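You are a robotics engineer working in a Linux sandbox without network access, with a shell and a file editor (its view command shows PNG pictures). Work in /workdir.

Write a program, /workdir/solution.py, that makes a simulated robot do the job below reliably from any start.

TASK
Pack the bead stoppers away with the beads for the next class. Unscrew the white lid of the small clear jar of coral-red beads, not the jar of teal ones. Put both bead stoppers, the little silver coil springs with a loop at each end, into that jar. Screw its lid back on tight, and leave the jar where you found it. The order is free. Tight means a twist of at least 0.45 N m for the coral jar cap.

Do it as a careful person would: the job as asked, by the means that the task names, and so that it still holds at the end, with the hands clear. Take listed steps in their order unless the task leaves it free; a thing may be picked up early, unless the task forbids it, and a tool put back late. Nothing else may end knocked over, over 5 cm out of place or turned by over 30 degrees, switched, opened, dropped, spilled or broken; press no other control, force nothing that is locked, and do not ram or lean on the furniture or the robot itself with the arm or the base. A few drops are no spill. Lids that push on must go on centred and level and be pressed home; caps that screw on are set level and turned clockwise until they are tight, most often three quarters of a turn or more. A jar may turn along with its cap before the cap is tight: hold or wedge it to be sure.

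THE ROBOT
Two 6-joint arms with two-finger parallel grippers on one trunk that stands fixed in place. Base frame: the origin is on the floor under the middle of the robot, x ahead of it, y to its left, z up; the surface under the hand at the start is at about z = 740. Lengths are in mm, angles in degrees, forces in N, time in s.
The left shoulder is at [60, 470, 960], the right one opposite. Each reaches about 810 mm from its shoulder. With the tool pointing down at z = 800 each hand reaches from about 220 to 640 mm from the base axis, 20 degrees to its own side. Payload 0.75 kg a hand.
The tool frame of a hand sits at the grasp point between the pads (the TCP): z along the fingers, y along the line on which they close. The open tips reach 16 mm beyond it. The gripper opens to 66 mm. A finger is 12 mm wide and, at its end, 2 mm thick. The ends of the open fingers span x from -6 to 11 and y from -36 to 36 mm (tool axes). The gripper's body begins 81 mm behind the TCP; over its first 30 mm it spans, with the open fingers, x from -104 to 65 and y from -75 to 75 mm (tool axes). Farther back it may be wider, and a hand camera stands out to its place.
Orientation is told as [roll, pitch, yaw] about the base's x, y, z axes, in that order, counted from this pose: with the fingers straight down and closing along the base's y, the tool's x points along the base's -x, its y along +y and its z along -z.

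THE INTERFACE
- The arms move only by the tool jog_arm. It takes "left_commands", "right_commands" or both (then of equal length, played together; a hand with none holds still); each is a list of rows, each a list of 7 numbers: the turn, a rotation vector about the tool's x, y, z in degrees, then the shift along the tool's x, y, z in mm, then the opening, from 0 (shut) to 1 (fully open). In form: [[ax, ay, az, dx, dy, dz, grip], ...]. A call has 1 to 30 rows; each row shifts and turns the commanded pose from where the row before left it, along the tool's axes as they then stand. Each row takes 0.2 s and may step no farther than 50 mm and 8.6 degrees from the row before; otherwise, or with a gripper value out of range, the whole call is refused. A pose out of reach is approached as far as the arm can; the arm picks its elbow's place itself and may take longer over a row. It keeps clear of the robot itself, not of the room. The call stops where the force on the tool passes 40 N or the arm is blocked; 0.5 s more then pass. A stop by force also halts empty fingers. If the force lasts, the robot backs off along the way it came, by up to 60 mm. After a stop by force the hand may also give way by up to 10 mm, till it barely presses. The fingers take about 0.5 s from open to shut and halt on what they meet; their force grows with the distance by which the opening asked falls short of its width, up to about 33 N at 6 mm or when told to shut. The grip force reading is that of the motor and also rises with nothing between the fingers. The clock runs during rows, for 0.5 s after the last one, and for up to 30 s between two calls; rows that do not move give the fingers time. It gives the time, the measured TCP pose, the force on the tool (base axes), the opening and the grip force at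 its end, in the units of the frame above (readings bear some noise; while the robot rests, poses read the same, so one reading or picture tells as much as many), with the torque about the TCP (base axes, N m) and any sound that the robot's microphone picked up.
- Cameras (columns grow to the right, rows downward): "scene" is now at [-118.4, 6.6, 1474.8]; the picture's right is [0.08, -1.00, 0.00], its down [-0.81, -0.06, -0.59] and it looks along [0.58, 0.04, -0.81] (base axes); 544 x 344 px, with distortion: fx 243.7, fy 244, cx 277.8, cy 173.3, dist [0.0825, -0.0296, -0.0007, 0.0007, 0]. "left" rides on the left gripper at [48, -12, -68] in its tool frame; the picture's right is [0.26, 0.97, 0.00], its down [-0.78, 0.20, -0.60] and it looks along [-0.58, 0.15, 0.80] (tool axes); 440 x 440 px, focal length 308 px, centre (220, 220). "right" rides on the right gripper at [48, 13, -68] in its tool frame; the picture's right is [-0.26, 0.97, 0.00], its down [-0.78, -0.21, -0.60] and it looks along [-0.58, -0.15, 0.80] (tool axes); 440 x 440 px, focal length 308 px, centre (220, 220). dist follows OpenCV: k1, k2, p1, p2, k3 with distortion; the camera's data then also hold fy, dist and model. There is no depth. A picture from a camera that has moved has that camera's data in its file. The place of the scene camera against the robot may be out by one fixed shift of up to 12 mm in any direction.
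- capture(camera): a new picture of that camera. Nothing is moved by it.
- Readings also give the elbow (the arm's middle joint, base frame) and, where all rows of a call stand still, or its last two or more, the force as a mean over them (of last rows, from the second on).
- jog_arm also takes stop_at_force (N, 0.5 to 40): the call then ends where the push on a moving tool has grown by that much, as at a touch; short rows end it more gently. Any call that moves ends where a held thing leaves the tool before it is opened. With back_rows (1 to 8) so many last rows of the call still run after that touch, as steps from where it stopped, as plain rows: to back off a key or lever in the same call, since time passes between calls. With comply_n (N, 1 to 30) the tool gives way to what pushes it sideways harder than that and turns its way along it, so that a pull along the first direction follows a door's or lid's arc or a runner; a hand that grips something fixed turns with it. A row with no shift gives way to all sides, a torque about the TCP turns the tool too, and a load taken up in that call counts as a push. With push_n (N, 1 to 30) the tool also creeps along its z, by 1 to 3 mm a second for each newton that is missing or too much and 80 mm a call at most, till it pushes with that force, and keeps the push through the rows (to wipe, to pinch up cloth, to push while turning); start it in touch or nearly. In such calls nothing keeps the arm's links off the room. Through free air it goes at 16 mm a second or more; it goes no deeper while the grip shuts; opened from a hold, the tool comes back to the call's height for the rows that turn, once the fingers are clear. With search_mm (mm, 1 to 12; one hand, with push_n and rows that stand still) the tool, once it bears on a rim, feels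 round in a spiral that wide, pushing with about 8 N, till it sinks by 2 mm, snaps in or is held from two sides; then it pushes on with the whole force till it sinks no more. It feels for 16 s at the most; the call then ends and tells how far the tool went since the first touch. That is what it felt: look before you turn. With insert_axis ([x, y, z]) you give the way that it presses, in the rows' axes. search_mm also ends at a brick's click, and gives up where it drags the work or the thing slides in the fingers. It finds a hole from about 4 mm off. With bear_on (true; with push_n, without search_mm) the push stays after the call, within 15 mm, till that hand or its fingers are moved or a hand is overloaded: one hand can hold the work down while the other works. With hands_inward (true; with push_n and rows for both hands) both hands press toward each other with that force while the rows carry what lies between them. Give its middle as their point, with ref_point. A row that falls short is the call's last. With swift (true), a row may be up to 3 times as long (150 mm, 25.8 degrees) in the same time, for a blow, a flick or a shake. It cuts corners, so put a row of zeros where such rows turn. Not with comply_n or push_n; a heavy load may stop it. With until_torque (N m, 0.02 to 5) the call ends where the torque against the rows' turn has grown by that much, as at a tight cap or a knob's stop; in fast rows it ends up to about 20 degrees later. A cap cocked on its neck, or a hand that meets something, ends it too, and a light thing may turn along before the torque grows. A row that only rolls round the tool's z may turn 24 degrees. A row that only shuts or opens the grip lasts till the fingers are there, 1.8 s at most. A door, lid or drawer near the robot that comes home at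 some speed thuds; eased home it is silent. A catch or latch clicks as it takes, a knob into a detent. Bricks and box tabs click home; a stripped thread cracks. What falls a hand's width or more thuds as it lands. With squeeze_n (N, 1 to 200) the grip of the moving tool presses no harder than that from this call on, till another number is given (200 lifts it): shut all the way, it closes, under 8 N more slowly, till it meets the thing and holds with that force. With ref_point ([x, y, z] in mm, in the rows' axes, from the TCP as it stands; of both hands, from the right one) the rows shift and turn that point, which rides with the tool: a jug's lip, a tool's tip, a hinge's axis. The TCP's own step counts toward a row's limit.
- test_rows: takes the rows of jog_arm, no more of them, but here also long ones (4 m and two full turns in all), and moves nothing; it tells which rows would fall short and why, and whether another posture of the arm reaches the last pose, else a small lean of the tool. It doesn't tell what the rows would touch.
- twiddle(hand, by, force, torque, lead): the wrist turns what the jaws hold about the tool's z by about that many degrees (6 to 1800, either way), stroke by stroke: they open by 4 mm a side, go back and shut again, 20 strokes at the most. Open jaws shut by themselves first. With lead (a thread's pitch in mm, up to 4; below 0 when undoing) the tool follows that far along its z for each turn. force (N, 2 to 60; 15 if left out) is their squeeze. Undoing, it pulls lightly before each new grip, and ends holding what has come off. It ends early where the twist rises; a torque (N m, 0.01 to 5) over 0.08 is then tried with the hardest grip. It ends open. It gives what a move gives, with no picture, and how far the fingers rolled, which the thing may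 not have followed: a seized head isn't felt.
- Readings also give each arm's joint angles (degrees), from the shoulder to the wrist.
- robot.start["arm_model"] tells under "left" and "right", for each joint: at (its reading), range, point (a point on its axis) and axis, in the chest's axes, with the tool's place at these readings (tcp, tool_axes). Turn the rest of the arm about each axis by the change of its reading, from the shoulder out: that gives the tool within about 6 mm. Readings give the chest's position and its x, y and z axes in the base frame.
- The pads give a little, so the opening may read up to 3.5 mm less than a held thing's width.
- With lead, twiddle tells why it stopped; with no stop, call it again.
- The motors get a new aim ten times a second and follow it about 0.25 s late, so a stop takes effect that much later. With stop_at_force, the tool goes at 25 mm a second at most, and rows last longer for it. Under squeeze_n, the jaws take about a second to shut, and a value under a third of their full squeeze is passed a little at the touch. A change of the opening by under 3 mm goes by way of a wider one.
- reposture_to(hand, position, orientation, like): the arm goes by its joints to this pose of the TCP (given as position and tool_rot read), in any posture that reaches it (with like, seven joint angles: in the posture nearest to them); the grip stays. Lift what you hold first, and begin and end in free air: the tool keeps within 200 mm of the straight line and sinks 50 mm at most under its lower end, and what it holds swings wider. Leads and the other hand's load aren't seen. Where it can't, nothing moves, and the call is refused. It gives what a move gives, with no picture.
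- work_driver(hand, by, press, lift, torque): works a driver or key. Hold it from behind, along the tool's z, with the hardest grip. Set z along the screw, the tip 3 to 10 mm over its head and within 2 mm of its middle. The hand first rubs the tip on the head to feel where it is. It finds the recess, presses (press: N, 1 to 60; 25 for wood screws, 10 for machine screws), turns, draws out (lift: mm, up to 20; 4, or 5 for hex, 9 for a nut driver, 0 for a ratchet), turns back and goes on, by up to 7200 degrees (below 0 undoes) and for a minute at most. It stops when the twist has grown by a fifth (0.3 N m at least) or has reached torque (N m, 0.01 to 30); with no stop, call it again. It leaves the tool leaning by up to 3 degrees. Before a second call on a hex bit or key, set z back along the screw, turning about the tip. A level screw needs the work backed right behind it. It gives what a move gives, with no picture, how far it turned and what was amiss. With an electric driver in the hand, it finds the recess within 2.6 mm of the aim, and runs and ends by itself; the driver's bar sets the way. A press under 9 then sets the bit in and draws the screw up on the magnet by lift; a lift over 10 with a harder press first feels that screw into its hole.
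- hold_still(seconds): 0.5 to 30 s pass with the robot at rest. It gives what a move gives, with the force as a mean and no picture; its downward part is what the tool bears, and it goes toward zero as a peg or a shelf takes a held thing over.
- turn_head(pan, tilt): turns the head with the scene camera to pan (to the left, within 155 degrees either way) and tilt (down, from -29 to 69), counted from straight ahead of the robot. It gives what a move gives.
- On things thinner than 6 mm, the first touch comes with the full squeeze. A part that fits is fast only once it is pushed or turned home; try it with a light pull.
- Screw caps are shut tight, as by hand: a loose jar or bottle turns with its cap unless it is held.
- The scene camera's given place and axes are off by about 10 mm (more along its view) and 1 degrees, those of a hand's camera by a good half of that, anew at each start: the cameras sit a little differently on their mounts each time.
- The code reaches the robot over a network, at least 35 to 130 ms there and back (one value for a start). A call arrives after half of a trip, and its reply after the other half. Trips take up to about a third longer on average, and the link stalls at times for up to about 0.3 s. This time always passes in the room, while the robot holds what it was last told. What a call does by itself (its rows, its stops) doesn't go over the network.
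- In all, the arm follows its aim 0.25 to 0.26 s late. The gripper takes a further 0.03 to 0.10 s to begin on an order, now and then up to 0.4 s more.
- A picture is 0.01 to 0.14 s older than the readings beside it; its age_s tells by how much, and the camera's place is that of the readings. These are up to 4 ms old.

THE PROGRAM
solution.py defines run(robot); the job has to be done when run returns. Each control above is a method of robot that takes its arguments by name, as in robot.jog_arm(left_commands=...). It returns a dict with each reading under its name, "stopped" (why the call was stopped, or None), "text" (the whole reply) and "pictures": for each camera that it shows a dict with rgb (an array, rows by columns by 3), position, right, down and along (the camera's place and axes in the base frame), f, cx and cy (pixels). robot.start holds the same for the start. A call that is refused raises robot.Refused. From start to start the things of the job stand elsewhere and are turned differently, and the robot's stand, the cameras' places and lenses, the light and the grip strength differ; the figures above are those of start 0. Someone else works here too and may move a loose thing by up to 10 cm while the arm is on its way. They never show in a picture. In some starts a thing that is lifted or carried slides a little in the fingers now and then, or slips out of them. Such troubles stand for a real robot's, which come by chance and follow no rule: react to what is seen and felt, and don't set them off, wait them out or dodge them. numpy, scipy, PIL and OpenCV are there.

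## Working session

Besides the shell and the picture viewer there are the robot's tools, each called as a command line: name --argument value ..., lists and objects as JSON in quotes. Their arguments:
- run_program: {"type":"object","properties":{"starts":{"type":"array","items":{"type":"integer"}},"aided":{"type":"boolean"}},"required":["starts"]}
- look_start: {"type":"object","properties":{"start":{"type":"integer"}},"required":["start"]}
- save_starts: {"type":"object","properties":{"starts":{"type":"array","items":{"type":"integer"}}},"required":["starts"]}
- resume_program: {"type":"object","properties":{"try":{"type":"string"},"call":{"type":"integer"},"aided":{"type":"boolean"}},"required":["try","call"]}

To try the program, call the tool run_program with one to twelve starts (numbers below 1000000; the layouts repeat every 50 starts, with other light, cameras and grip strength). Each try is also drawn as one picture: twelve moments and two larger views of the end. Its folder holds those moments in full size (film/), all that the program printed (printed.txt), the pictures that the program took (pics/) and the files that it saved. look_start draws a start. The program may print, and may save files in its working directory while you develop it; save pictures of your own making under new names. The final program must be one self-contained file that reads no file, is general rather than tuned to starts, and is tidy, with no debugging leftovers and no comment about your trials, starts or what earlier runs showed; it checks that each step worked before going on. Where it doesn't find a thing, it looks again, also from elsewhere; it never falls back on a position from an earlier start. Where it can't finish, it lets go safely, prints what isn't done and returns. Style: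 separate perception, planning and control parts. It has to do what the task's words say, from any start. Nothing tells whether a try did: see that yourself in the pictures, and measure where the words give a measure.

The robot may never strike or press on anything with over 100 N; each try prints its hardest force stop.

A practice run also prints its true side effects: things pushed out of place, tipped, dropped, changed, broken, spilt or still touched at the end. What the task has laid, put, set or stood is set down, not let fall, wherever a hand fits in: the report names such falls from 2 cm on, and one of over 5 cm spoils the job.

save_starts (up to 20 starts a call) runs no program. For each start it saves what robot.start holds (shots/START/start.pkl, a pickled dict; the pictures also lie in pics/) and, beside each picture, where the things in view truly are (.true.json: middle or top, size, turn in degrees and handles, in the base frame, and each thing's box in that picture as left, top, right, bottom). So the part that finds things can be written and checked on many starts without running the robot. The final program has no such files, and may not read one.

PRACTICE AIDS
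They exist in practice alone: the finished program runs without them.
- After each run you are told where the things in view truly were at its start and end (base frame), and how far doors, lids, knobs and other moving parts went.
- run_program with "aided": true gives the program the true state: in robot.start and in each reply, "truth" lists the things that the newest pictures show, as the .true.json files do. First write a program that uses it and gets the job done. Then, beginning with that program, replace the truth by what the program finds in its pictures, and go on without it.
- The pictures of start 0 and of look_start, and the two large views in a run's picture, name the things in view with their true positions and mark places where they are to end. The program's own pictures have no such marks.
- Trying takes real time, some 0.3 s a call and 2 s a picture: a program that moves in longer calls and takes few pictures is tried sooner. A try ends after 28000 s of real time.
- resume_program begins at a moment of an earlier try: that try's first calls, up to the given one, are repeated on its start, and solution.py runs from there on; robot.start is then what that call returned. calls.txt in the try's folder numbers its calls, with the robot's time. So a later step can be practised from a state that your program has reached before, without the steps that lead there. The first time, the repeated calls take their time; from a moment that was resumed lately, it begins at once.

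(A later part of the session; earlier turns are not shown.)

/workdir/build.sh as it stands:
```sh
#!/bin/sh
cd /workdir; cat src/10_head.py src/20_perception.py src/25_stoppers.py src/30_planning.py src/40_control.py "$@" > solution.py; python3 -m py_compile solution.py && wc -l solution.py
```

```bash
cd /workdir && cat src/30_planning.py src/40_control.py
```

```text
# ---------------------------------------------------------------------------------------------------------------------
# Planning
# ---------------------------------------------------------------------------------------------------------------------

JAR_IN_HAND = np.array([PAD_X, 0.0, 10.0])      # where the held point of each thing lies in the tool frame
LID_IN_HAND = Lid([0.0, 0.0, 9.3], -UP)
COIL_IN_HAND = np.array([PAD_X, 0.0, TIP_Z - COIL_RADIUS])
FAR_IN_SIGHT, NEAR_IN_SIGHT = (-15.0, 0.0, 95.0), (8.0, 0.0, 60.0)      # ahead of the fingers and within the picture
HOLD_UNDER_LID, HOLD_PITCH = 40.0, 9.0
PICK_OPENING, HOVER = 25.0, 14.0
TRAVEL_Z = LID_Z + 45.0                         # at this height a hand passes over the jar
LONGEST_SHIFT = 26.0                            # the jar stands safely this far toward a corner of its block
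ROLL_RANGE = 163.0


def reaches(kinematics, pose, stretch=0.945):
    """Whether the arm gets there clear of its stops and within that share of its length, so that it can move finely."""
    if np.linalg.norm(pose.advanced(-kinematics.hand_length).p - kinematics.shoulder) > stretch * kinematics.arm_length:
        return False
    joints = kinematics.posture(pose)
    within = np.all((joints > kinematics.limits[:, 0] + 4) & (joints < kinematics.limits[:, 1] - 4))
    return within and np.linalg.norm(kinematics.forward(joints).p - pose.p) < 1


def hand_points(opening):
    """Points all over the fingers, the gripper's body and its camera, in the tool frame."""
    def box(*spans):
        return list(itertools.product(*(np.linspace(low, high, int((high - low) / 15) + 2) for low, high in spans)))

    fingers = [finger_section(opening, side, back) for side in (-1, 1) for back in range(0, 100, 5)]
    return np.vstack([*fingers, box((-104, 65), (-75, 75), (-180, -81)), box((25, 75), (-40, 40), (-81, -55))])


def clearance(pose, hand, jar):
    """How far those points of the hand stay from the jar and its block on their way straight down to pose, and the
    ones behind the fingers from the table."""
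    points = pose.outward(hand) - jar
    distance, height = np.linalg.norm(points[:, :2], axis=1), points[:, 2]
    from_jar = np.hypot(np.clip(distance - JAR_RADIUS, 0, None), np.clip(height - LID_HEIGHT, 0, None))
    from_block = np.abs(points[:, :2]).max(1) - BLOCK_SIZE / 2
    from_table = height[hand[:, 2] < -50] + jar[2] - TABLE_Z
    return min(np.where(height < 10 - JAR_HEIGHT, from_block, from_jar).min(), from_table.min())


def facing(kinematics, point, pitch):
    """Tool axes with the fingers pointing from the shoulder toward point, that many degrees below level."""
    return attitude(0, pitch - 90, bearing(point - kinematics.shoulder))


def at_travel_height(pose):
    return pose.shifted(UP * max(TRAVEL_Z - pose.p[2], 0.0))


def plan_view(kinematics, mount, point, distance):
    """A pose from which the camera sees point, clear of the fingers and as steeply as it can: from that distance, or
    from farther off if the hand would be too low."""
    sight = mount.R @ unit(np.array([0.0, -0.25, 1.0]))
    for pitch in range(110, 35, -5):
        pose = Pose.placing(mount.p + distance * sight, point, facing(kinematics, point, pitch))
        ray = pose.R @ sight
        pose = pose.shifted(ray * max(TRAVEL_Z - 10 - pose.p[2], 0.0) / ray[2])
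        if reaches(kinematics, pose):
            return pose
    return None


def plan_survey(xs, ys, z, first):
    """A grid of points to look at, each the nearest to the one before."""
    points, route = [np.array([x, y, z]) for x in xs for y in ys], [first]
    while points:
        route.append(points.pop(int(np.argmin(np.linalg.norm(np.array(points) - route[-1], axis=1)))))
    return route[1:]


def plan_jar_grip(kinematics, lid_centre):
    """The hand around the jar's wall, from the side."""
    return Pose.placing(JAR_IN_HAND, lid_centre - UP * HOLD_UNDER_LID, facing(kinematics, lid_centre, HOLD_PITCH))


def plan_jar_shift(kinematics, lid_centre, lean):
    """The least shift of the jar that lets this arm hold it, as a vector."""
    for distance in np.arange(0, LONGEST_SHIFT + 1, 2.0):
        shift = distance * unit(np.sign(kinematics.shoulder - lid_centre) * [1, 1, 0])
        grip = plan_jar_grip(kinematics, lid_centre + shift)
        if reaches(kinematics, Pose(grip.p, lean.T @ grip.R), stretch=0.97):
            break
    return shift


def plan_lid_grip(hand, lid, in_hand=LID_IN_HAND):
    """The pose, rolled as the hand is now, that brings in_hand (in the tool frame) onto lid."""
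    return Pose.placing(in_hand.centre, lid.centre, turn_onto(hand.R @ in_hand.axis, lid.axis) @ hand.R)


def pick_pose(stopper, axes):
    """The hand with these axes and with its fingers on both sides of the coil."""
    return Pose.placing(COIL_IN_HAND, stopper.centre, axes)


def stand_off(pose, distance):
    """That far short of pose: a little above it and then back along the fingers, so that the camera keeps it in view."""
    return pose.shifted(UP * HOVER).advanced(HOVER - distance)


def plan_pick(kinematics, stopper, jar):
    """Tool axes for the pick that are as upright as the reach and the jar allow; None if there are none."""
    usual, hand = facing(kinematics, stopper.centre, 90)[:, 0], hand_points(PICK_OPENING)
    choices = []
    for along, across, roll in itertools.product(range(-40, 41, 5), range(-30, 31, 5), (0, 180)):
        axes = attitude(across, 0, stopper.heading) @ turn([0, along, 0]) @ turn(UP * roll)
        choices.append((abs(along) + 2.5 * abs(across) - 12 * usual @ axes[:, 0], axes))
    choices.sort(key=lambda choice: choice[0])
    for stretch, least_clearance in ((0.945, 20), (0.97, 5)):
        for _, axes in choices:
            pose = pick_pose(stopper, axes)
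            if clearance(pose, hand, jar) > least_clearance and reaches(kinematics, pose, stretch):
                return axes
    return None


def stopper_points(stopper):
    """Points on the outside of the stopper's coil (the first 24) and loops."""
    c, s, zero = ring(1.0, 12).T
    parts = [np.c_[zero + end * COIL_LENGTH / 2, COIL_RADIUS * c, COIL_RADIUS * s] for end in (-1, 1)]
    parts += [np.c_[end * LOOP_ALONG + LOOP_RADII[0] * c, LOOP_ACROSS + LOOP_RADII[1] * s, zero] for end in (-1, 1)]
    return Pose(stopper.centre, turn(UP * stopper.heading)).outward(np.vstack(parts))


def plan_release_pitch(kinematics, mouth):
    """A slant at which the arm reaches over the jar's mouth and a stopper goes in end first."""
    for pitch in range(46, 19, -3):
        if reaches(kinematics, Pose.placing(COIL_IN_HAND, mouth, facing(kinematics, mouth, pitch))):
            break
    return pitch


def plan_release(mouth, axes, load, opening):
    """The pose with the load (points in the tool frame) centred in the jar, as deep as the opened fingers can go."""
    spread = load @ axes.T
    over_rim = Pose(mouth - (spread.min(0) + spread.max(0)) / 2, axes)
    fingers = np.vstack([finger_section(opening, side, back) for side in (-1, 1) for back in range(62)])
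    fingers = over_rim.outward(fingers) - mouth
    over_wall = np.linalg.norm(fingers[:, :2], axis=1) > MOUTH_RADIUS - 2.0
    return over_rim.shifted(UP * (3.0 - fingers[over_wall, 2].min()))


# ---------------------------------------------------------------------------------------------------------------------
# Control
# ---------------------------------------------------------------------------------------------------------------------

class Rig:
    """The robot with its latest readings."""

    def __init__(self, robot):
        self.robot, self.reading = robot, dict(robot.start)

    def call(self, control, **arguments):
        reply = getattr(self.robot, control)(**arguments)
        self.reading.update({key: value for key, value in reply.items() if key != "pictures"})
        return reply

    def picture(self, camera):
        return self.call("capture", camera=camera)["pictures"][camera]

    def scene_view(self):
        picture = self.picture("scene")
        return View(picture, stated_camera(picture))


class Arm:
    """One arm with its gripper and camera.

    Friction holds each joint still until its aim is far enough ahead of it. The arm learns that lead for both
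    directions, adds it to every move and takes it back afterwards, so that the joints don't creep. The hand's true
    attitude differs from the one that is read; lean is the turn between the two, as last measured by the camera.
    """

    ROW_SHIFT, ROW_TURN, ROWS = 45.0, 8.0, 30
    END_MARGINS = np.outer([1.0, 0.4, 1.0, 1.0, 1.0, 6.0], [1, -1])
    LONGEST_LEAD = np.array([1.0, 3.0, 3.0, 2.0, 3.0, 2.0])

    def __init__(self, rig, side):
        self.rig, self.side = rig, side
        self.kinematics = Kinematics(rig.robot.start, side)
        self.lean, self.grip = np.eye(3), 1.0
        self.aim, self.idle_lead, self.band_scale = self.read_pose, np.zeros(6), np.ones(6)
        self.stated_mount = self.read_pose.inverse() @ stated_camera(rig.robot.start["pictures"][side])
        self.mount, self.rest_joints = None, self.joints

    def read(self, name):
        return self.rig.reading[f"{self.side}_{name}"]

    @property
    def read_pose(self):
        return Pose(self.read("position"), attitude(*self.read("tool_rot")))

    @property
    def pose(self):
        pose = self.read_pose
        return Pose(pose.p, self.lean @ pose.R)

    @property
    def joints(self):
        return self.kinematics.inverse(self.read_pose, np.array(self.read("joint angles"))[self.kinematics.moving])

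    @property
    def opening(self):
        return self.read("opening")

    @property
    def holding(self):
        return self.grip == 0 and self.opening > 4.5

    @property
    def twist(self):
        """The torque against a clockwise turn, as seen from above."""
        return self.read("ft_torque")[2]

    def as_read(self, pose):
        return Pose(pose.p, self.lean.T @ pose.R)

    def look(self):
        return View(self.rig.picture(self.side), self.pose @ self.mount, self.pose, self.opening)

    def look_at(self, point, distance):
        """A view of point from about that distance; None if the arm can't get there."""
        pose = plan_view(self.kinematics, self.mount, point, distance)
        if pose is None:
            return None
        self.swing(pose)
        return self.look()

    def level_by(self, lid):
        """Correct the hand's attitude by a lid that is known to be level; gives the lid in the corrected frame."""
        in_hand = lid.seen_from(self.pose)
        self.lean = turn_onto(lid.axis, UP) @ self.lean
        return in_hand.carried_by(self.pose)

    def _dead_band(self):
        reach = np.linalg.norm((self.pose.p - self.kinematics.shoulder)[:2])
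        return np.array([0.1, 0.5 + 0.0012 * reach, 0.4, 0.28, 0.3, 0.15])

    def _rows(self, aims):
        """Rows through these aims, none of them longer than a row may be."""
        rows = []
        for aim in aims:
            start, spin = self.aim, turn_vector(aim.R @ self.aim.R.T)
            count = int(max(np.linalg.norm(aim.p - start.p) / self.ROW_SHIFT, np.linalg.norm(spin) / self.ROW_TURN)) + 1
            for share in np.arange(1, count + 1) / count:
                following = Pose(start.p + share * (aim.p - start.p), turn(share * spin) @ start.R)
                step = self.aim.inverse() @ following
                rows.append([*turn_vector(step.R), *step.p, self.grip])
                self.aim = following
        return rows

    def play(self, rows, **options):
        """Run rows; gives the reason if they ended early."""
        for first in range(0, len(rows), self.ROWS):
            batch = np.array(rows[first:first + self.ROWS], float).tolist()
            reply = self.rig.call("jog_arm", **{f"{self.side}_commands": batch}, **options)
            stopped = reply["stopped"] or next((key for key in reply if "out of reach" in key), None)
            if stopped:
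                self.aim = self.read_pose
                return stopped
        return None

    def _aim_at(self, joints):
        return self.kinematics.forward(np.clip(joints, *(self.kinematics.limits + self.END_MARGINS).T))

    def _follow(self, path, pressing=False, **options):
        """Go through a list of joint angles, allowing for friction. Unless the move is to end pressing on something,
        relax afterwards and learn from where the joints come to rest."""
        band, start = self._dead_band(), self.joints
        aims, previous, way = [], start, np.zeros(6)
        for joints in path:
            way = np.clip(way + (joints - previous) / 0.08, -1, 1)
            aims.append(self._aim_at(joints + self.idle_lead + band * self.band_scale * way))
            previous = joints
        aims += [aims[-1]] * 2
        if pressing:
            return self.play(self._rows(aims), **options)
        stopped = self.play(self._rows(aims + [self._aim_at(previous + self.idle_lead)]), **options)
        if not stopped:
            short = np.where(np.abs(way) > 0.99, previous - self.joints, 0.0)
            widening = np.where(np.abs(previous - start) < 3, 0.4 * short * way, 0.0)
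            scale = np.clip(self.band_scale + widening / band, 0.6, 1.6)
            lead = self.idle_lead + 0.9 * short - (scale - self.band_scale) * band * way
            self.band_scale, self.idle_lead = scale, np.clip(lead, -self.LONGEST_LEAD, self.LONGEST_LEAD)
        return stopped

    def move(self, target, step=25.0, **options):
        """Move along a straight line, by step mm a row."""
        start, target = self.read_pose, self.as_read(target)
        spin = turn_vector(target.R @ start.R.T)
        count = int(max(np.linalg.norm(target.p - start.p) / step, np.linalg.norm(spin) / 6.5)) + 1
        path = [self.joints]
        for share in np.arange(1, count + 1) / count:
            waypoint = Pose(start.p + share * (target.p - start.p), turn(share * spin) @ start.R)
            path.append(self.kinematics.inverse(waypoint, path[-1]))
        return self._follow(path[1:], **options)

    def swing_joints(self, goal):
        """Move all joints evenly to goal; a stop on the way is tried once more."""
        for _ in range(2):
            start, here, there = self.joints, self.read_pose, self.kinematics.forward(goal)
            count = int(max(np.abs(goal - start).max() / 6, np.linalg.norm(there.p - here.p) / 28,
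                            np.linalg.norm(turn_vector(there.R @ here.R.T)) / 6)) + 1
            if not self._follow([start + (goal - start) * share for share in np.arange(1, count + 1) / count]):
                return
        raise Failure(f"the {self.side} arm is blocked")

    def swing(self, target):
        """Move by the joints into the arm's plain posture for target."""
        self.swing_joints(self.kinematics.posture(self.as_read(target)))

    def stand_aside(self, place):
        """Swing about the shoulder to this arm's own side of that place, out of the other hand's way."""
        shoulder, waist_axis = self.kinematics.shoulder, self.kinematics.axes[0]
        outward, offset = np.sign(shoulder[1]), (place - shoulder)[:2]
        swing = bearing(offset) + outward * np.degrees(250 / np.linalg.norm(offset)) - bearing(self.pose.p - shoulder)
        if outward * swing > 1:
            self.swing_joints(self.joints + [swing * waist_axis[2], 0, 0, 0, 0, 0])

    def rise(self):
        """Go straight up to travel height, slowly at first."""
        if self.pose.p[2] < TABLE_Z + 50:
            self.move(self.pose.shifted(UP * 25), step=8)
        if self.pose.p[2] < TRAVEL_Z - 15:
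            self.move(at_travel_height(self.pose))

    def settle(self, target, within=1.2, step=25.0, tries=6):
        """Move straight to target and correct what is left; tells whether it came near."""
        stops = 0
        for _ in range(tries):
            miss = self.pose.inverse() @ target
            if stops > 1 or np.linalg.norm(miss.p) < within and np.linalg.norm(turn_vector(miss.R)) < 0.7 * within:
                break
            stops += bool(self.move(target, step))
        return np.linalg.norm(self.pose.p - target.p) < 2.5 * within

    def roll(self, angle, lead=0.0, pace=7.5, **options):
        """Turn the wrist about the tool's z, going along it by lead mm for each whole turn."""
        count = int(abs(angle) / pace) + 1
        step = Pose(UP * lead * angle / 360 / count, turn(UP * angle / count))
        for _ in range(count):
            self.aim = self.aim @ step
        return self.play([[0, 0, angle / count, *step.p, self.grip]] * count, **options)

    def touch_down(self, rows=5):
        """Creep straight down until the hand bears lightly on something."""
        start = self.pose
        if not self.play([[0, 0, 0, 0, 0, 0, self.grip]] * rows, push_n=2.0, insert_axis=(-UP @ start.R).tolist()):
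            self.aim = self.aim.shifted(UP * (self.pose.p[2] - start.p[2] - 1.5))

    def feel_round(self, width, push):
        """Press along the tool's z and feel round in a spiral until what is held sinks in."""
        self.play([[0, 0, 0, 0, 0, 0, self.grip]] * 3, push_n=push, search_mm=width)
        self.aim = self.read_pose

    def set_grip(self, opening):
        self.grip = float(np.clip(opening / FULL_OPENING, 0, 1))
        self.play([[0, 0, 0, 0, 0, 0, self.grip]] * 2)

    def calibrate_camera(self):
        """Find where the camera truly sits on the hand, trying other backgrounds if need be."""
        picture = self.rig.robot.start["pictures"][self.side]
        for roll in (25, -50, 75, -100, None):
            self.mount = calibrate_mount(picture, self.stated_mount, FULL_OPENING)
            if self.mount is not None:
                return
            if roll is not None:
                self.set_grip(FULL_OPENING)
                self.roll(roll)
                picture = self.rig.picture(self.side)
        raise Failure(f"the {self.side} camera doesn't show its fingers")
```

```bash
cd /workdir && cat src/20_perception.py src/25_stoppers.py
```

```text
# ---------------------------------------------------------------------------------------------------------------------
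# Perception
# ---------------------------------------------------------------------------------------------------------------------

UNSEEN = 0.25                           # what a hidden piece of an outline counts, against one that is confirmed


def stated_camera(picture):
    return Pose(picture["position"], turn(turn_vector(np.array([picture[k] for k in ("right", "down", "along")]).T)))


class View:
    """A picture with its camera's pose and, for a hand camera, the tool's pose and opening."""

    def __init__(self, picture, camera, tool=None, opening=None):
        self.rgb = np.asarray(picture["rgb"], np.float32)
        self.camera, self.tool, self.opening = camera, tool, opening
        self.focal = np.array([picture["f"], picture.get("fy", picture["f"])])
        self.centre = np.array([picture["cx"], picture["cy"]]) - 0.5
        self.distortion = picture.get("dist")
        self.size = np.array(self.rgb.shape[1::-1])

    def project(self, points):
        local = self.camera.inward(points)
        return self.centre + self.focal * local[..., :2] / np.maximum(local[..., 2:], 1.0)

    def ray(self, pixel):
        plane = (np.asarray(pixel, float) - self.centre) / self.focal
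        if self.distortion is not None:
            plane = cv2.undistortPoints(plane.reshape(1, 1, 2), np.eye(3), np.asarray(self.distortion)).ravel()
        return self.camera.R @ np.r_[plane, 1.0]

    def at_height(self, pixel, z):
        ray = self.ray(pixel)
        return self.camera.p + ray * (z - self.camera.p[2]) / min(ray[2], -1e-6)

    def depth(self, point):
        return self.camera.inward(point)[2]

    def clear_mask(self, margin=4):
        """True at the pixels that are off the picture's border and not covered by the own fingers."""
        hidden = np.ones(self.rgb.shape[:2], np.uint8)
        hidden[1:-1, 1:-1] = 0
        if self.tool is not None:
            for side in (-1, 1):
                corners = self.project(self.tool.outward(finger_corners(self.opening, side)))
                cv2.fillConvexPoly(hidden, cv2.convexHull(np.clip(corners, -9000, 9000).round().astype(np.int32)), 1)
        return cv2.dilate(hidden, np.ones((2 * margin + 1,) * 2, np.uint8)) == 0


def sample(image, pixels):
    """The image's values at (column, row) places, interpolated."""
    if image.ndim == 3:
        return np.stack([sample(image[..., c], pixels) for c in range(image.shape[2])], -1)
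    return map_coordinates(image, [pixels[..., 1], pixels[..., 0]], order=1, mode="constant")


def blurred(image, sigma):
    return cv2.GaussianBlur(image.astype(np.float32), (0, 0), sigma)


def locate_edges(image, pixels, normals, reach):
    """The strongest edge within reach along each normal, and its step across two pixels."""
    offsets = np.arange(-reach - 1, reach + 1.01, 0.25)
    profile = sample(image, pixels[:, None] + offsets[None, :, None] * normals[:, None])
    step = profile[:, 8:] - profile[:, :-8]
    step = np.linalg.norm(step, axis=2) if image.ndim == 3 else step
    offsets = offsets[4:-4]
    peak = (step * (1 - 0.3 * (offsets / reach) ** 2)).argmax(1)
    strength = step[np.arange(len(peak)), peak]
    weight = np.clip(step - 0.7 * strength[:, None], 0, None) * (np.abs(offsets - offsets[peak, None]) < 2)
    return pixels + normals * ((weight @ offsets) / (weight.sum(1) + 1e-9))[:, None], strength


# --- The hand cameras' mounts ----------------------------------------------------------------------------------------

def finger_section(opening, side, back):
    """Corners of a finger's cross-section, that far back from its tip: near outer, near inner, far inner, far outer."""
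    near, far = TIP_NEAR_X + NEAR_SLOPE * back, TIP_FAR_X - FAR_SLOPE * back
    inner, outer = opening / 2 + INNER_SLOPE * back, opening / 2 + TIP_THICKNESS + OUTER_SLOPE * back
    z = TIP_Z - back
    return np.array([[near, side * outer, z], [near, side * inner, z], [far, side * inner, z], [far, side * outer, z]])


def finger_corners(opening, side):
    return np.vstack([finger_section(opening, side, back) for back in (0, 62)])


def finger_outline(opening, count):
    """Points along the three outline edges of each fingertip, and the side of the finger of each edge."""
    along = np.linspace(0.12, 0.88, count)[:, None]
    edges, sides = [], []
    for side in (-1, 1):
        tip, middle, base = (finger_section(opening, side, back) for back in (0, 22, 35))
        for a, b in ((middle[0], tip[0]), (tip[1], tip[2]), (tip[2], base[2])):
            edges.append(a + along * (b - a))
            sides.append(side)
    return np.array(edges), np.array(sides)


def calibrate_mount(picture, stated_mount, opening):
    """The camera's pose in the tool frame, fitted to the outline of the open fingers; None if they don't show."""
    view = View(picture, stated_mount)
    grey = view.rgb.mean(2)
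    edges, sides = finger_outline(opening, 10)

    def mount(x):
        return Pose(stated_mount.p + x[:3], turn(x[3:]) @ stated_mount.R)

    def outline(x):
        view.camera = mount(x)
        pixels = view.project(edges)
        normals = unit(pixels[:, -1] - pixels[:, 0])[:, ::-1] * [-1, 1] * sides[:, None]
        return pixels.reshape(-1, 2), np.repeat(normals, edges.shape[1], 0)

    normals = outline(np.zeros(6))[1][::3]
    darkness = blurred(grey < 0.5 * np.percentile(grey, 75), 2.5)
    shifts = np.array(list(itertools.product(np.arange(-21, 22, 1.5), repeat=3)))
    pixels = view.project(edges.reshape(-1, 3)[::3] - shifts[:, None])
    contrast = sample(darkness, pixels - 4 * normals) - sample(darkness, pixels + 4 * normals)
    x = np.r_[shifts[contrast.mean(1).argmax()], 0, 0, 0]
    for reach in (9, 5, 3, 3):
        pixels, normals = outline(x)
        found, strength = locate_edges(grey, pixels, normals, reach)
        seen = (strength > 20) & np.all((pixels > 4) & (pixels < view.size - 5), 1)

        def misses(x):
            pixels, normals = outline(x)
            return ((pixels - found) * normals).sum(1)

        x = least_squares(lambda x: np.r_[misses(x)[seen] / 0.3, x[:3] / 6, x[3:] / 0.4], x, loss="soft_l1").x
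    return mount(x) if np.mean(seen & (np.abs(misses(x)) < 0.8)) > 0.75 else None


# --- The jar and its lid ---------------------------------------------------------------------------------------------

def coral_mask(view):
    rgb = blurred(view.rgb, 0.8)
    red, green, blue = np.log(rgb + 8).transpose(2, 0, 1)
    return (red - green - 0.9 * np.abs(green - blue) > 0.13) & (rgb[..., 0] > 40) & view.clear_mask(1)


def coral_patches(view, z):
    """The coral patches that have about the size of a jar's beads, as place at height z and pixels; likeliest first."""
    mask = cv2.morphologyEx(coral_mask(view).astype(np.uint8), cv2.MORPH_CLOSE, np.ones((5, 5), np.uint8))
    count, labels, stats, centres = cv2.connectedComponentsWithStats(mask)
    patches = []
    for label in range(1, count):
        area, point = stats[label, cv2.CC_STAT_AREA], view.at_height(centres[label], z)
        share = area * (view.depth(point) / view.focal[0]) ** 2 / (np.pi * JAR_RADIUS ** 2)
        if area >= 8 and 0.08 < share < 2.0 and view.ray(centres[label])[2] < -0.2:
            patches.append((abs(np.log(share / 0.7)), point, np.argwhere(labels == label)[:, ::-1]))
    return [patch[1:] for patch in sorted(patches, key=lambda patch: patch[0])]


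def nearest_beads(view, guess):
    """The middle of the largest coral patch, as far from the camera as the guess; the guess if there is none."""
    count, _, stats, centres = cv2.connectedComponentsWithStats((blurred(coral_mask(view), 4) > 0.5).astype(np.uint8))
    if count < 2:
        return guess
    return view.camera.p + view.ray(centres[1 + stats[1:, cv2.CC_STAT_AREA].argmax()]) * view.depth(guess)


def ring(radius, count=48):
    angles = np.linspace(0, 2 * np.pi, count, endpoint=False)
    return radius * np.c_[np.cos(angles), np.sin(angles), np.zeros(count)]


def locate_beads(view, guess, spread):
    """The middle of the beads, at the guess's height, from the sides and the foot of their patch; None if unseen."""
    near = [patch for patch in coral_patches(view, guess[2]) if np.linalg.norm(patch[0] - guess) < spread]
    if not near:
        return None
    start, pixels = max(near, key=lambda patch: len(patch[1]))
    down = bearing(view.project(start - UP * 10) - view.project(start))
    angles = np.radians(down + np.arange(-100, 101, 10))
    directions = np.array([np.cos(angles), np.sin(angles)])
    column = np.vstack([ring(BEADS_RADIUS) + UP * height for height in (-9, 7)])

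    def misses(shift):
        return (view.project(column + start + [*shift, 0]) @ directions).max(0) - (pixels @ directions).max(0)

    fit = least_squares(misses, [0, 0], loss="soft_l1")
    scatter = np.median(np.abs(fit.fun)) * view.depth(start) / view.focal[0]
    return start + [*fit.x, 0] if scatter < 3 else None


def metal_area(view, beads):
    """How many square mm within the open jar are grey, unlike the beads and the wood behind them."""
    def covered(radius):
        hull = view.project(np.vstack([ring(radius) + beads + UP * height for height in (8, 40)]))
        mask = np.zeros(view.rgb.shape[:2], np.uint8)
        return cv2.fillConvexPoly(mask, cv2.convexHull(hull.round().astype(np.int32)), 1) > 0

    greyness = (view.rgb[..., 2] + 8) / (view.rgb[..., 0] + 8)
    clear = view.clear_mask()
    wood = np.median(greyness[covered(JAR_RADIUS + 30) & ~covered(JAR_RADIUS + 8) & clear])
    grey = covered(BEADS_RADIUS - 1) & clear & (greyness > wood + 0.5 * (1 - wood))
    return grey.sum() * (view.depth(beads + UP * 20) / view.focal[0]) ** 2


class Lid:
    """The lid's middle and its axis (out of its top), with the share of its outline that the picture confirmed."""

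    def __init__(self, centre, axis=UP, support=0.0):
        self.centre, self.axis, self.support = np.array(centre, float), unit(np.array(axis, float)), support

    def rims(self):
        circle = ring(1.0, 120) @ turn_onto(UP, self.axis).T
        top = LID_HEIGHT / 2
        profile = ((LID_RADIUS, -top), (LID_RADIUS, top - LID_BEVEL), (LID_RADIUS - LID_BEVEL, top))
        return np.vstack([self.centre + radius * circle + height * self.axis for radius, height in profile])

    def outline(self, view, count=90):
        """Evenly spread pixels along the lid's silhouette, and their outward normals."""
        hull = cv2.convexHull(view.project(self.rims()).astype(np.float32))[:, 0].astype(float)
        hull = np.vstack([hull, hull[:1]])
        length = np.r_[0, np.cumsum(np.linalg.norm(np.diff(hull, axis=0), axis=1))]
        spots = (np.arange(count) + 0.5) * length[-1] / count
        pixels = np.c_[np.interp(spots, length, hull[:, 0]), np.interp(spots, length, hull[:, 1])]
        normals = unit(np.diff(hull, axis=0)[np.searchsorted(length, spots) - 1])[:, ::-1] * [1, -1]
        return pixels, normals * np.sign(((pixels - pixels.mean(0)) * normals).sum(1, keepdims=True))

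    def seen_from(self, pose):
        return Lid(pose.inward(self.centre), pose.R.T @ self.axis, self.support)

    def carried_by(self, pose):
        return Lid(pose.outward(self.centre), pose.R @ self.axis, self.support)


def edge_maps(view, count):
    """For each of count directions, how clearly an edge crosses it at each pixel; a low mark where that can't be seen."""
    smooth = blurred(view.rgb, 1.5)
    across, down = (cv2.Sobel(smooth, cv2.CV_32F, dx, 1 - dx) / 8 for dx in (1, 0))
    clear = view.clear_mask() & (smooth.min(2) > 40)
    slopes = [np.linalg.norm(c * across + s * down, axis=2) for c, s, _ in ring(1.0, 2 * count)[:count].astype(np.float32)]
    return [np.where(clear, np.clip((slopes[k] - slopes[k - count // 2]) / 7, -0.2, 1), UNSEEN) for k in range(count)]


def search_lid(view, guess, spread, tilt_spread):
    """Poses near the guess at which the lid's silhouette meets many edges: the best first, and no two alike."""
    depth, middle = view.depth(guess.centre), view.project(guess.centre)
    radius = int(min(spread * view.focal[0] / depth, 150)) + 2
    pad, width = 2 * radius + 2, 2 * radius + 1
    maps = [np.pad(edges, pad, constant_values=UNSEEN) for edges in edge_maps(view, 12)]
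    tilts = [np.zeros(3), *ring(0.7 * tilt_spread, 4) @ turn_onto(UP, guess.axis).T]
    step = max(0.01, 1.5 * depth / (LID_RADIUS * view.focal[0]))
    scales = np.exp(np.arange(-spread / depth, spread / depth + step / 2, step))
    found = []
    for tilt, scale in itertools.product(tilts, scales):
        lid = Lid(view.camera.p + (guess.centre - view.camera.p) * scale, turn(tilt) @ guess.axis)
        pixels, normals = lid.outline(view, 60)
        bins = np.round(np.arctan2(normals[:, 1], normals[:, 0]) / np.pi * 12).astype(int) % 12
        corners = np.clip(pixels.round(), -radius - 1, view.size + radius).astype(int) + pad - radius
        votes = sum(maps[k][row:row + width, column:column + width] for (column, row), k in zip(corners, bins))
        shift = np.array(np.unravel_index(votes.argmax(), votes.shape)[::-1]) - radius
        found.append(Lid(view.camera.p + view.ray(middle + shift) * depth * scale, lid.axis, votes.max() / len(pixels)))
    distinct = []
    for lid in sorted(found, key=lambda lid: -lid.support):
        if all(np.linalg.norm(view.camera.R.T @ (lid.centre - other.centre) / [3, 3, 0.05 * depth]) > 1 for other in distinct):
            distinct.append(lid)
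    return distinct


def refine_lid(view, guess, tilt_spread):
    """The lid's pose fitted to the edges near the guess's silhouette."""
    clear = view.clear_mask().astype(np.float32)
    sideways = turn_onto(UP, guess.axis)[:, :2]

    def lid(x):
        return Lid(guess.centre + x[:3], turn(sideways @ x[3:]) @ guess.axis)

    x = np.zeros(5)
    for reach in (6, 4, 3, 2):
        pixels, normals = lid(x).outline(view)
        found, strength = locate_edges(view.rgb, pixels, normals, reach)
        visible = sample(clear, pixels) > 0.9
        seen = visible & (strength > 10)
        if seen.sum() < 20:
            return Lid(guess.centre, guess.axis)

        def misses(x):
            return (view.project(lid(x).rims()) @ normals.T).max(0) - (found * normals).sum(1)

        x = least_squares(lambda x: np.r_[misses(x)[seen] / (0.12 * reach), x[:3] / 30, x[3:] / tilt_spread], x,
                          loss="cauchy").x
    fitted = lid(x)
    fitted.support = np.sum(seen & (np.abs(misses(x)) < 0.9)) / max(visible.sum(), 45)
    return fitted


def is_white(view, lid):
    """Whether what lies within the lid's silhouette is pale and nearly colourless."""
    pixels, _ = lid.outline(view, 30)
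    inner = np.vstack([pixels.mean(0) + share * (pixels - pixels.mean(0)) for share in (0.5, 0.85)])
    colours = sample(view.rgb, inner[sample(view.clear_mask().astype(np.float32), inner) > 0.9])
    return len(colours) > 10 and np.percentile(colours.min(1) / (colours.max(1) + 1), 80) > 0.68


def find_lid(view, guess, spread, tilt_spread=5.0, least_support=0.78):
    """The white lid within spread of the guess, or None."""
    if view.depth(guess.centre) < 40:
        return None
    best = Lid(guess.centre, guess.axis)
    for start in search_lid(view, guess, spread, tilt_spread)[:8]:
        if spread > 15:
            start = search_lid(view, start, 7, tilt_spread / 2)[0]
        lid = refine_lid(view, refine_lid(view, start, tilt_spread), tilt_spread)
        from_below = (view.camera.p - lid.centre) @ lid.axis < 0
        if lid.support > best.support and (from_below or is_white(view, lid)):
            best = lid
        if best.support > least_support + 0.1:
            break
    return best if best.support > least_support else None


# --- The stoppers ----------------------------------------------------------------------------------------------------

class Stopper:
    """The middle of a stopper's coil, the bearing of its axis and how well the picture fits a stopper."""

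    def __init__(self, centre, heading, score):
        self.centre, self.heading, self.score = np.array(centre, float), heading, score


def stopper_filters(heading, pitch, size, upward=None):
    """Filters at pitch mm a pixel: for each half of the coil, for each loop and for the bare table around them.

    For a stopper that stands on edge, upward is the shift in the picture that one mm of height makes.
    """
    half = int(25 * size / pitch)
    axes = turn(UP * heading)[:2, :2]
    spots = np.stack(np.mgrid[-half:half + 1, -half:half + 1][::-1], -1) * pitch / size @ axes
    along, across = spots[..., 0], spots[..., 1]
    loop_way = np.array([0.0, 1.0]) if upward is None else upward @ axes

    def mean_over(weight):
        return (weight / weight.sum()).astype(np.float32)

    def soft(distance):
        return np.clip(0.5 - distance / pitch, 0, 1)

    off_coil = np.maximum(np.abs(along) - COIL_LENGTH / 2, np.abs(across) - COIL_RADIUS)
    beside_coil = mean_over(soft(np.abs(off_coil - 2.6) - 1.6))
    around = (off_coil > 4) & (np.hypot(along / 25, (across - 2) / 18) < 1)
    coils, loops = [], []
    for end in (-1, 1):
        c, s, _ = ring(1.0, 72).T
        wire = np.outer(end * LOOP_ALONG + LOOP_RADII[0] * c, [1, 0]) + np.outer(LOOP_ACROSS + LOOP_RADII[1] * s, loop_way)
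        off_wire = np.minimum(cKDTree(wire).query(spots, distance_upper_bound=5)[0], 5)
        beyond = (off_coil > 1.5) & (end * along > 0)
        coils.append(mean_over(soft(off_coil + 0.4) * soft(-end * along)) - beside_coil)
        loops.append(mean_over(np.exp(-(off_wire / 0.9) ** 2) * beyond) -
                     mean_over(soft(np.abs(off_wire - 2.8) - 0.9) * beyond))
        around &= off_wire > 3
    return coils, loops, mean_over(around)


class TopView:
    """A square of a level plane as seen from above: how dark and how metallic each spot is against the wood."""

    def __init__(self, view, centre, half_width, pitch):
        steps = np.arange(-half_width, half_width + pitch / 2, pitch)
        self.points = centre + np.stack([*np.meshgrid(steps, steps), np.zeros((len(steps),) * 2)], -1)
        self.pitch, self.upward = pitch, (centre - view.camera.p)[:2] / (view.camera.p[2] - centre[2])
        pixels = view.project(self.points).astype(np.float32)
        clear = cv2.remap(view.clear_mask(2).astype(np.uint8), pixels, None, cv2.INTER_NEAREST) > 0
        clear &= view.camera.inward(self.points)[..., 2] > 30
        rgb = cv2.remap(view.rgb, pixels, None, cv2.INTER_LINEAR, borderMode=cv2.BORDER_REPLICATE)
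        rgb[~clear] = np.median(rgb[clear], 0) if clear.any() else 0
        wood = cv2.medianBlur(rgb.astype(np.uint8), 2 * int(14 / pitch) + 1).astype(np.float32) + 5
        ratio = (rgb + 5) / wood
        self.dark = np.clip(1 - ratio[..., 0], -0.1, 0.7) * clear
        self.metal = np.clip(ratio[..., 2] - ratio[..., 0], -0.05, 0.4) * clear
        self.clutter = np.where(clear, np.clip(np.abs(self.dark) + np.abs(self.metal) - 0.08, 0, 0.4), 0.2)
        self.on_wood = clear & (wood[..., 0] > 1.08 * wood[..., 2])

    def score(self, heading, size=1.0, on_edge=False, alone=False):
        """How well each spot fits a stopper at that heading; with alone, one that has bare table all around it."""
        coils, loops, around = stopper_filters(heading, self.pitch, size, self.upward if on_edge else None)
        coil = np.minimum(*[cv2.filter2D(self.dark + 0.7 * self.metal, -1, half) for half in coils])
        loop = np.minimum(*[cv2.filter2D(self.metal, -1, wire) for wire in loops])
        score = np.sqrt(np.clip(coil, 0, None) * np.clip(loop + 0.01, 0, None))
        return (score - 1.5 * cv2.filter2D(self.clutter, -1, around) if alone else score) * self.on_wood


def find_stoppers(view, centre, half_width, least_score, alone=True):
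    """The stoppers that lie in a square about centre, at its height; the clearest first."""
    top = TopView(view, centre, half_width + 25, 1.0 if half_width > 70 else 0.6)
    headings = np.arange(0, 360, 15)
    scores = np.array([top.score(heading, alone=alone) for heading in headings])
    best, found = scores.max(0) * (np.abs(top.points - centre).max(2) <= half_width), []
    while best.max() > least_score:
        spot = np.unravel_index(best.argmax(), best.shape)
        found.append(Stopper(top.points[spot], headings[scores[(slice(None), *spot)].argmax()], best[spot]))
        best[np.linalg.norm(top.points - top.points[spot], axis=2) < 20] = 0
    return found


def track_stopper(view, guess, spread):
    """The stopper near the guess in a close picture, with its distance taken from its size; None if it isn't there."""
    found = find_stoppers(view, guess.centre, spread, 0.08, alone=False)
    if not found:
        return None
    top = TopView(view, found[0].centre, 34, 0.4)
    near = np.linalg.norm(top.points - found[0].centre, axis=2) < 5

    def fit(heading, size, on_edge):
        score = top.score(heading, size, on_edge) * near
        return score.max(), heading, size, on_edge, np.unravel_index(score.argmax(), score.shape)

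    best = max(fit(found[0].heading, 1.0, False), *(fit(heading, 1.0, True) for heading in range(0, 180, 15)))
    for sizes, turns in ((np.arange(0.88, 1.13, 0.04), (-9, 0, 9)), (np.arange(0.97, 1.035, 0.01), (-3, 0, 3))):
        _, heading, size, on_edge, _ = best
        best = max(fit(heading + a, size * b, on_edge) for a in turns for b in sizes)
    score, heading, size, _, spot = best
    z = np.clip(view.camera.p[2] + (guess.centre[2] - view.camera.p[2]) / size, TABLE_Z, TABLE_Z + 25)
    return Stopper(view.at_height(view.project(top.points[spot]), z), heading, score) if score > 0.11 else None


def find_bare_spot(view, centre, half_width):
    """The point of a square about centre that has the most bare table around it and is near the centre."""
    top = TopView(view, centre, half_width + 40, 2.0)
    clutter = cv2.blur(np.where(top.on_wood, top.clutter, 0.4).astype(np.float32), (41, 41))
    cost = clutter + 1e-4 * np.linalg.norm(top.points - centre, axis=2)
    cost[np.abs(top.points - centre).max(2) > half_width] = np.inf
    return top.points[np.unravel_index(cost.argmin(), cost.shape)]
```

```bash
cd /workdir && cat dev/dbg.py dev/trace.py dev/ev.sh; dev/ev.sh 017
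```

```text
import pickle as _pk, re as _re
np.set_printoptions(suppress=True, linewidth=220, precision=1)
LOG = []
def say(*a): print(*a)
def tr(rig, name): return [t for t in rig.reading.get('truth', []) if t['name'] == name]
def trs(rig):
    return ' '.join(f"{n[-7:]}{t['centre']}y{t['yaw']:.0f}t{t['tilt']}".replace('.0', '') for n in ('coral bead jar', 'coral jar cap', 'spring bead stopper') for t in tr(rig, n))
_look = Arm.look
def _logged_look(self):
    v = _look(self)
    LOG.append(dict(side=self.side, rgb=v.rgb.astype(np.uint8), cam=(v.camera.p, v.camera.R), tool=(v.tool.p, v.tool.R), opening=v.opening,
                    f=v.focal[0], truth=self.rig.reading.get('truth'), time=self.rig.reading['time'], lean=self.lean))
    return v
Arm.look = _logged_look
def dump(): _pk.dump(LOG, open('views.pkl', 'wb'))
CALLS=[]
_call=Rig.call
def _logged_call(self,control,**a):
    r=_call(self,control,**a)
    if control!='capture': CALLS.append(dict(control=control,args=a,reply={k:v for k,v in r.items() if k not in('pictures','truth')}))
    return r
Rig.call=_logged_call
def dump(): _pk.dump(LOG, open('views.pkl', 'wb')); _pk.dump(CALLS, open('calls.pkl', 'wb'))


import functools as _ft, traceback as _tb
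_RIG = []
_ri = Rig.__init__
def _rinit(self, robot): _ri(self, robot); _RIG.append(self)
Rig.__init__ = _rinit
def _short(r):
    if isinstance(r, Lid): return f"lid{r.centre} ax{r.axis[:2]*57.3} s{r.support:.2f}"
    if isinstance(r, Stopper): return f"st{r.centre} h{r.heading} s{r.score:.2f}"
    if isinstance(r, View): return ''
    if isinstance(r, (tuple, list)): return ' '.join(_short(x) for x in r)
    if isinstance(r, np.ndarray): return str(r) if r.size <= 3 else f"mid{r[:24].mean(0)}"
    return f"{r:.2f}" if isinstance(r, (float, np.floating)) else str(r)
_F = open('trace.txt', 'w')
def note(*a): print(*a, file=_F, flush=True)
def _wrap(name, fn):
    @_ft.wraps(fn)
    def w(*a, **k):
        rig = _RIG[0]
        try: r = fn(*a, **k)
        except Failure as e:
            if not getattr(e, 'told', 0): e.told = 1; note(f"{rig.reading['time']:.0f}", name, 'RAISED', e, f"v{len(LOG)-1}", trs(rig))
            raise
        note(f"{rig.reading['time']:.0f}", name, '' if r is None else _short(r), f"op {rig.reading['left_opening']}/{rig.reading['right_opening']} v{len(LOG)-1}", f"drift{a[0].drift}" if name == 'inspect' else '',
             trs(rig) if name in ('inspect', 'lid_over_seat', 'hold_closed', 'pick', 'lid_in_hand') else '')
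        return r
    return w
for _c in (Jar, Picker, Job):
    for _n, _f in list(vars(_c).items()):
        if callable(_f) and _n not in ('__init__', 'holds_stopper', 'guesses', 'search', 'look_at', 'undone', 'unclasp', 'let_go', 'let_go_of_lid', 'home_in'): setattr(_c, _n, _wrap(_n, _f))
see_lid = _wrap('see_lid', see_lid); metal_area = _wrap('metal', metal_area)
_settle = Arm.settle
def _s(self, target, within=1.2, *a, **k):
    t, n = self.rig.reading['time'], len(CALLS); r = _settle(self, target, within, *a, **k)
    note(f"   {self.side[0]} settle<{within} n{len(CALLS)-n} miss{self.pose.p-target.p} q{self.joints[1:3]}", '' if r else 'FAILED'); return r
Arm.settle = _s
_play = Arm.play
_OP = {}
def _p(self, rows, **o):
    r = _play(self, rows, **o); R = self.rig.reading
    if r: note(f"   !! {self.side} {R['time']} {r[:90]} F{self.read('ft_force')} T{self.read('ft_torque')} q{self.joints}")
    if len(rows) == 1 and rows[0][2] and abs(rows[0][2]) < 1: note('   twist', self.read('ft_torque')[2], round(self.joints[5], 1))
    for s in ('left', 'right'):
        g = self.grip if s == self.side else _OP.get(s, (1, 0))[0]
        if s in _OP and _OP[s][0] == g == 0 and abs(_OP[s][1] - R[s + '_opening']) > 0.6: note(f"   ## {s} opening {_OP[s][1]} -> {R[s + '_opening']} at {R['time']} pos {R[s + '_position']}")
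        _OP[s] = (g, R[s + '_opening'])
    snd = [l for l in R['text'].split('\n') if _re.search('sound|thud|click|crack|heard|microphone', l)]
    if snd: note('   ## sound', R['time'], snd)
    return r
Arm.play = _p
_track = track_stopper
def track_stopper(view, guess, spread):
    r = _track(view, guess, spread); note('   track', _short(r), r and view.tool.inward(r.centre), f"v{len(LOG)-1}"); return r
_run = run
def run(robot):
    try: _run(robot)
    finally: dump()
#!/bin/sh
# events of a run
for d in /workdir/runs/$1_start*; do echo "== ${d##*/}"; grep -E '!!|##|RAISED|FAILED|track None|lid_lies_at False|regrip| shift|put_in False|tighten|pick  op|metal' $d/trace.txt | grep -v 'torque grew' | sed -E 's/; the commanded.* F/ F/; s/ op .* v/ v/' | awk '/ metal /{m=m" "int($3); next} {print} END{print "metal" m}' | cut -c1-${2:-190}; done
== 017_start14
44 shift  v6  
   ## left opening 52.7 -> 52.1 at 115.4 pos [410.9, -189.0, 841.1]
295 tighten 0.64 v38  
321 shift  v42  
metal 99 216 315
== 017_start16
40 shift  v6  
   ## left opening 52.6 -> 51.8 at 113.4 pos [446.4, -172.4, 838.9]
   ## left opening 51.8 -> 52.4 at 115.4 pos [446.4, -172.5, 839.3]
   ## right opening 56.8 -> 56.1 at 120.5 pos [530.3, -422.4, 911.9]
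   track None None v21
143 pick  v21  ead jar[441, -191, 836]y-87t0 jar cap[533, -423, 905]y-152t2 stopper[394, 11, 745]y-75t0 stopper[504, 85, 745]y-5t0
   ## left opening 14.6 -> 7.7 at 183.2 pos [382.7, -117.7, 907.4]
320 regrip_lid  v43  
339 tighten 0.62 v43  
363 shift  v47  
metal 123 224 289
== 017_start22
   ## left opening 52.7 -> 52.0 at 81.3 pos [391.3, -144.7, 837.8]
   track None None v18
115 pick  v18  ead jar[400, -151, 836]y-88t0 jar cap[517, -374, 905]y-158t2 stopper[362, 33, 745]y107t0
286 tighten 0.61 v36  
metal 5 119 276
== 017_start23
246 tighten 0.60 v34  
metal 10 155 308
```

```bash
cd /workdir && ./build.sh src/50_task.py dev/dbg.py dev/trace.py && ls runs | tail -5
```

```text
1667 solution.py
016_start21
017_start14
017_start16
017_start22
017_start23
```

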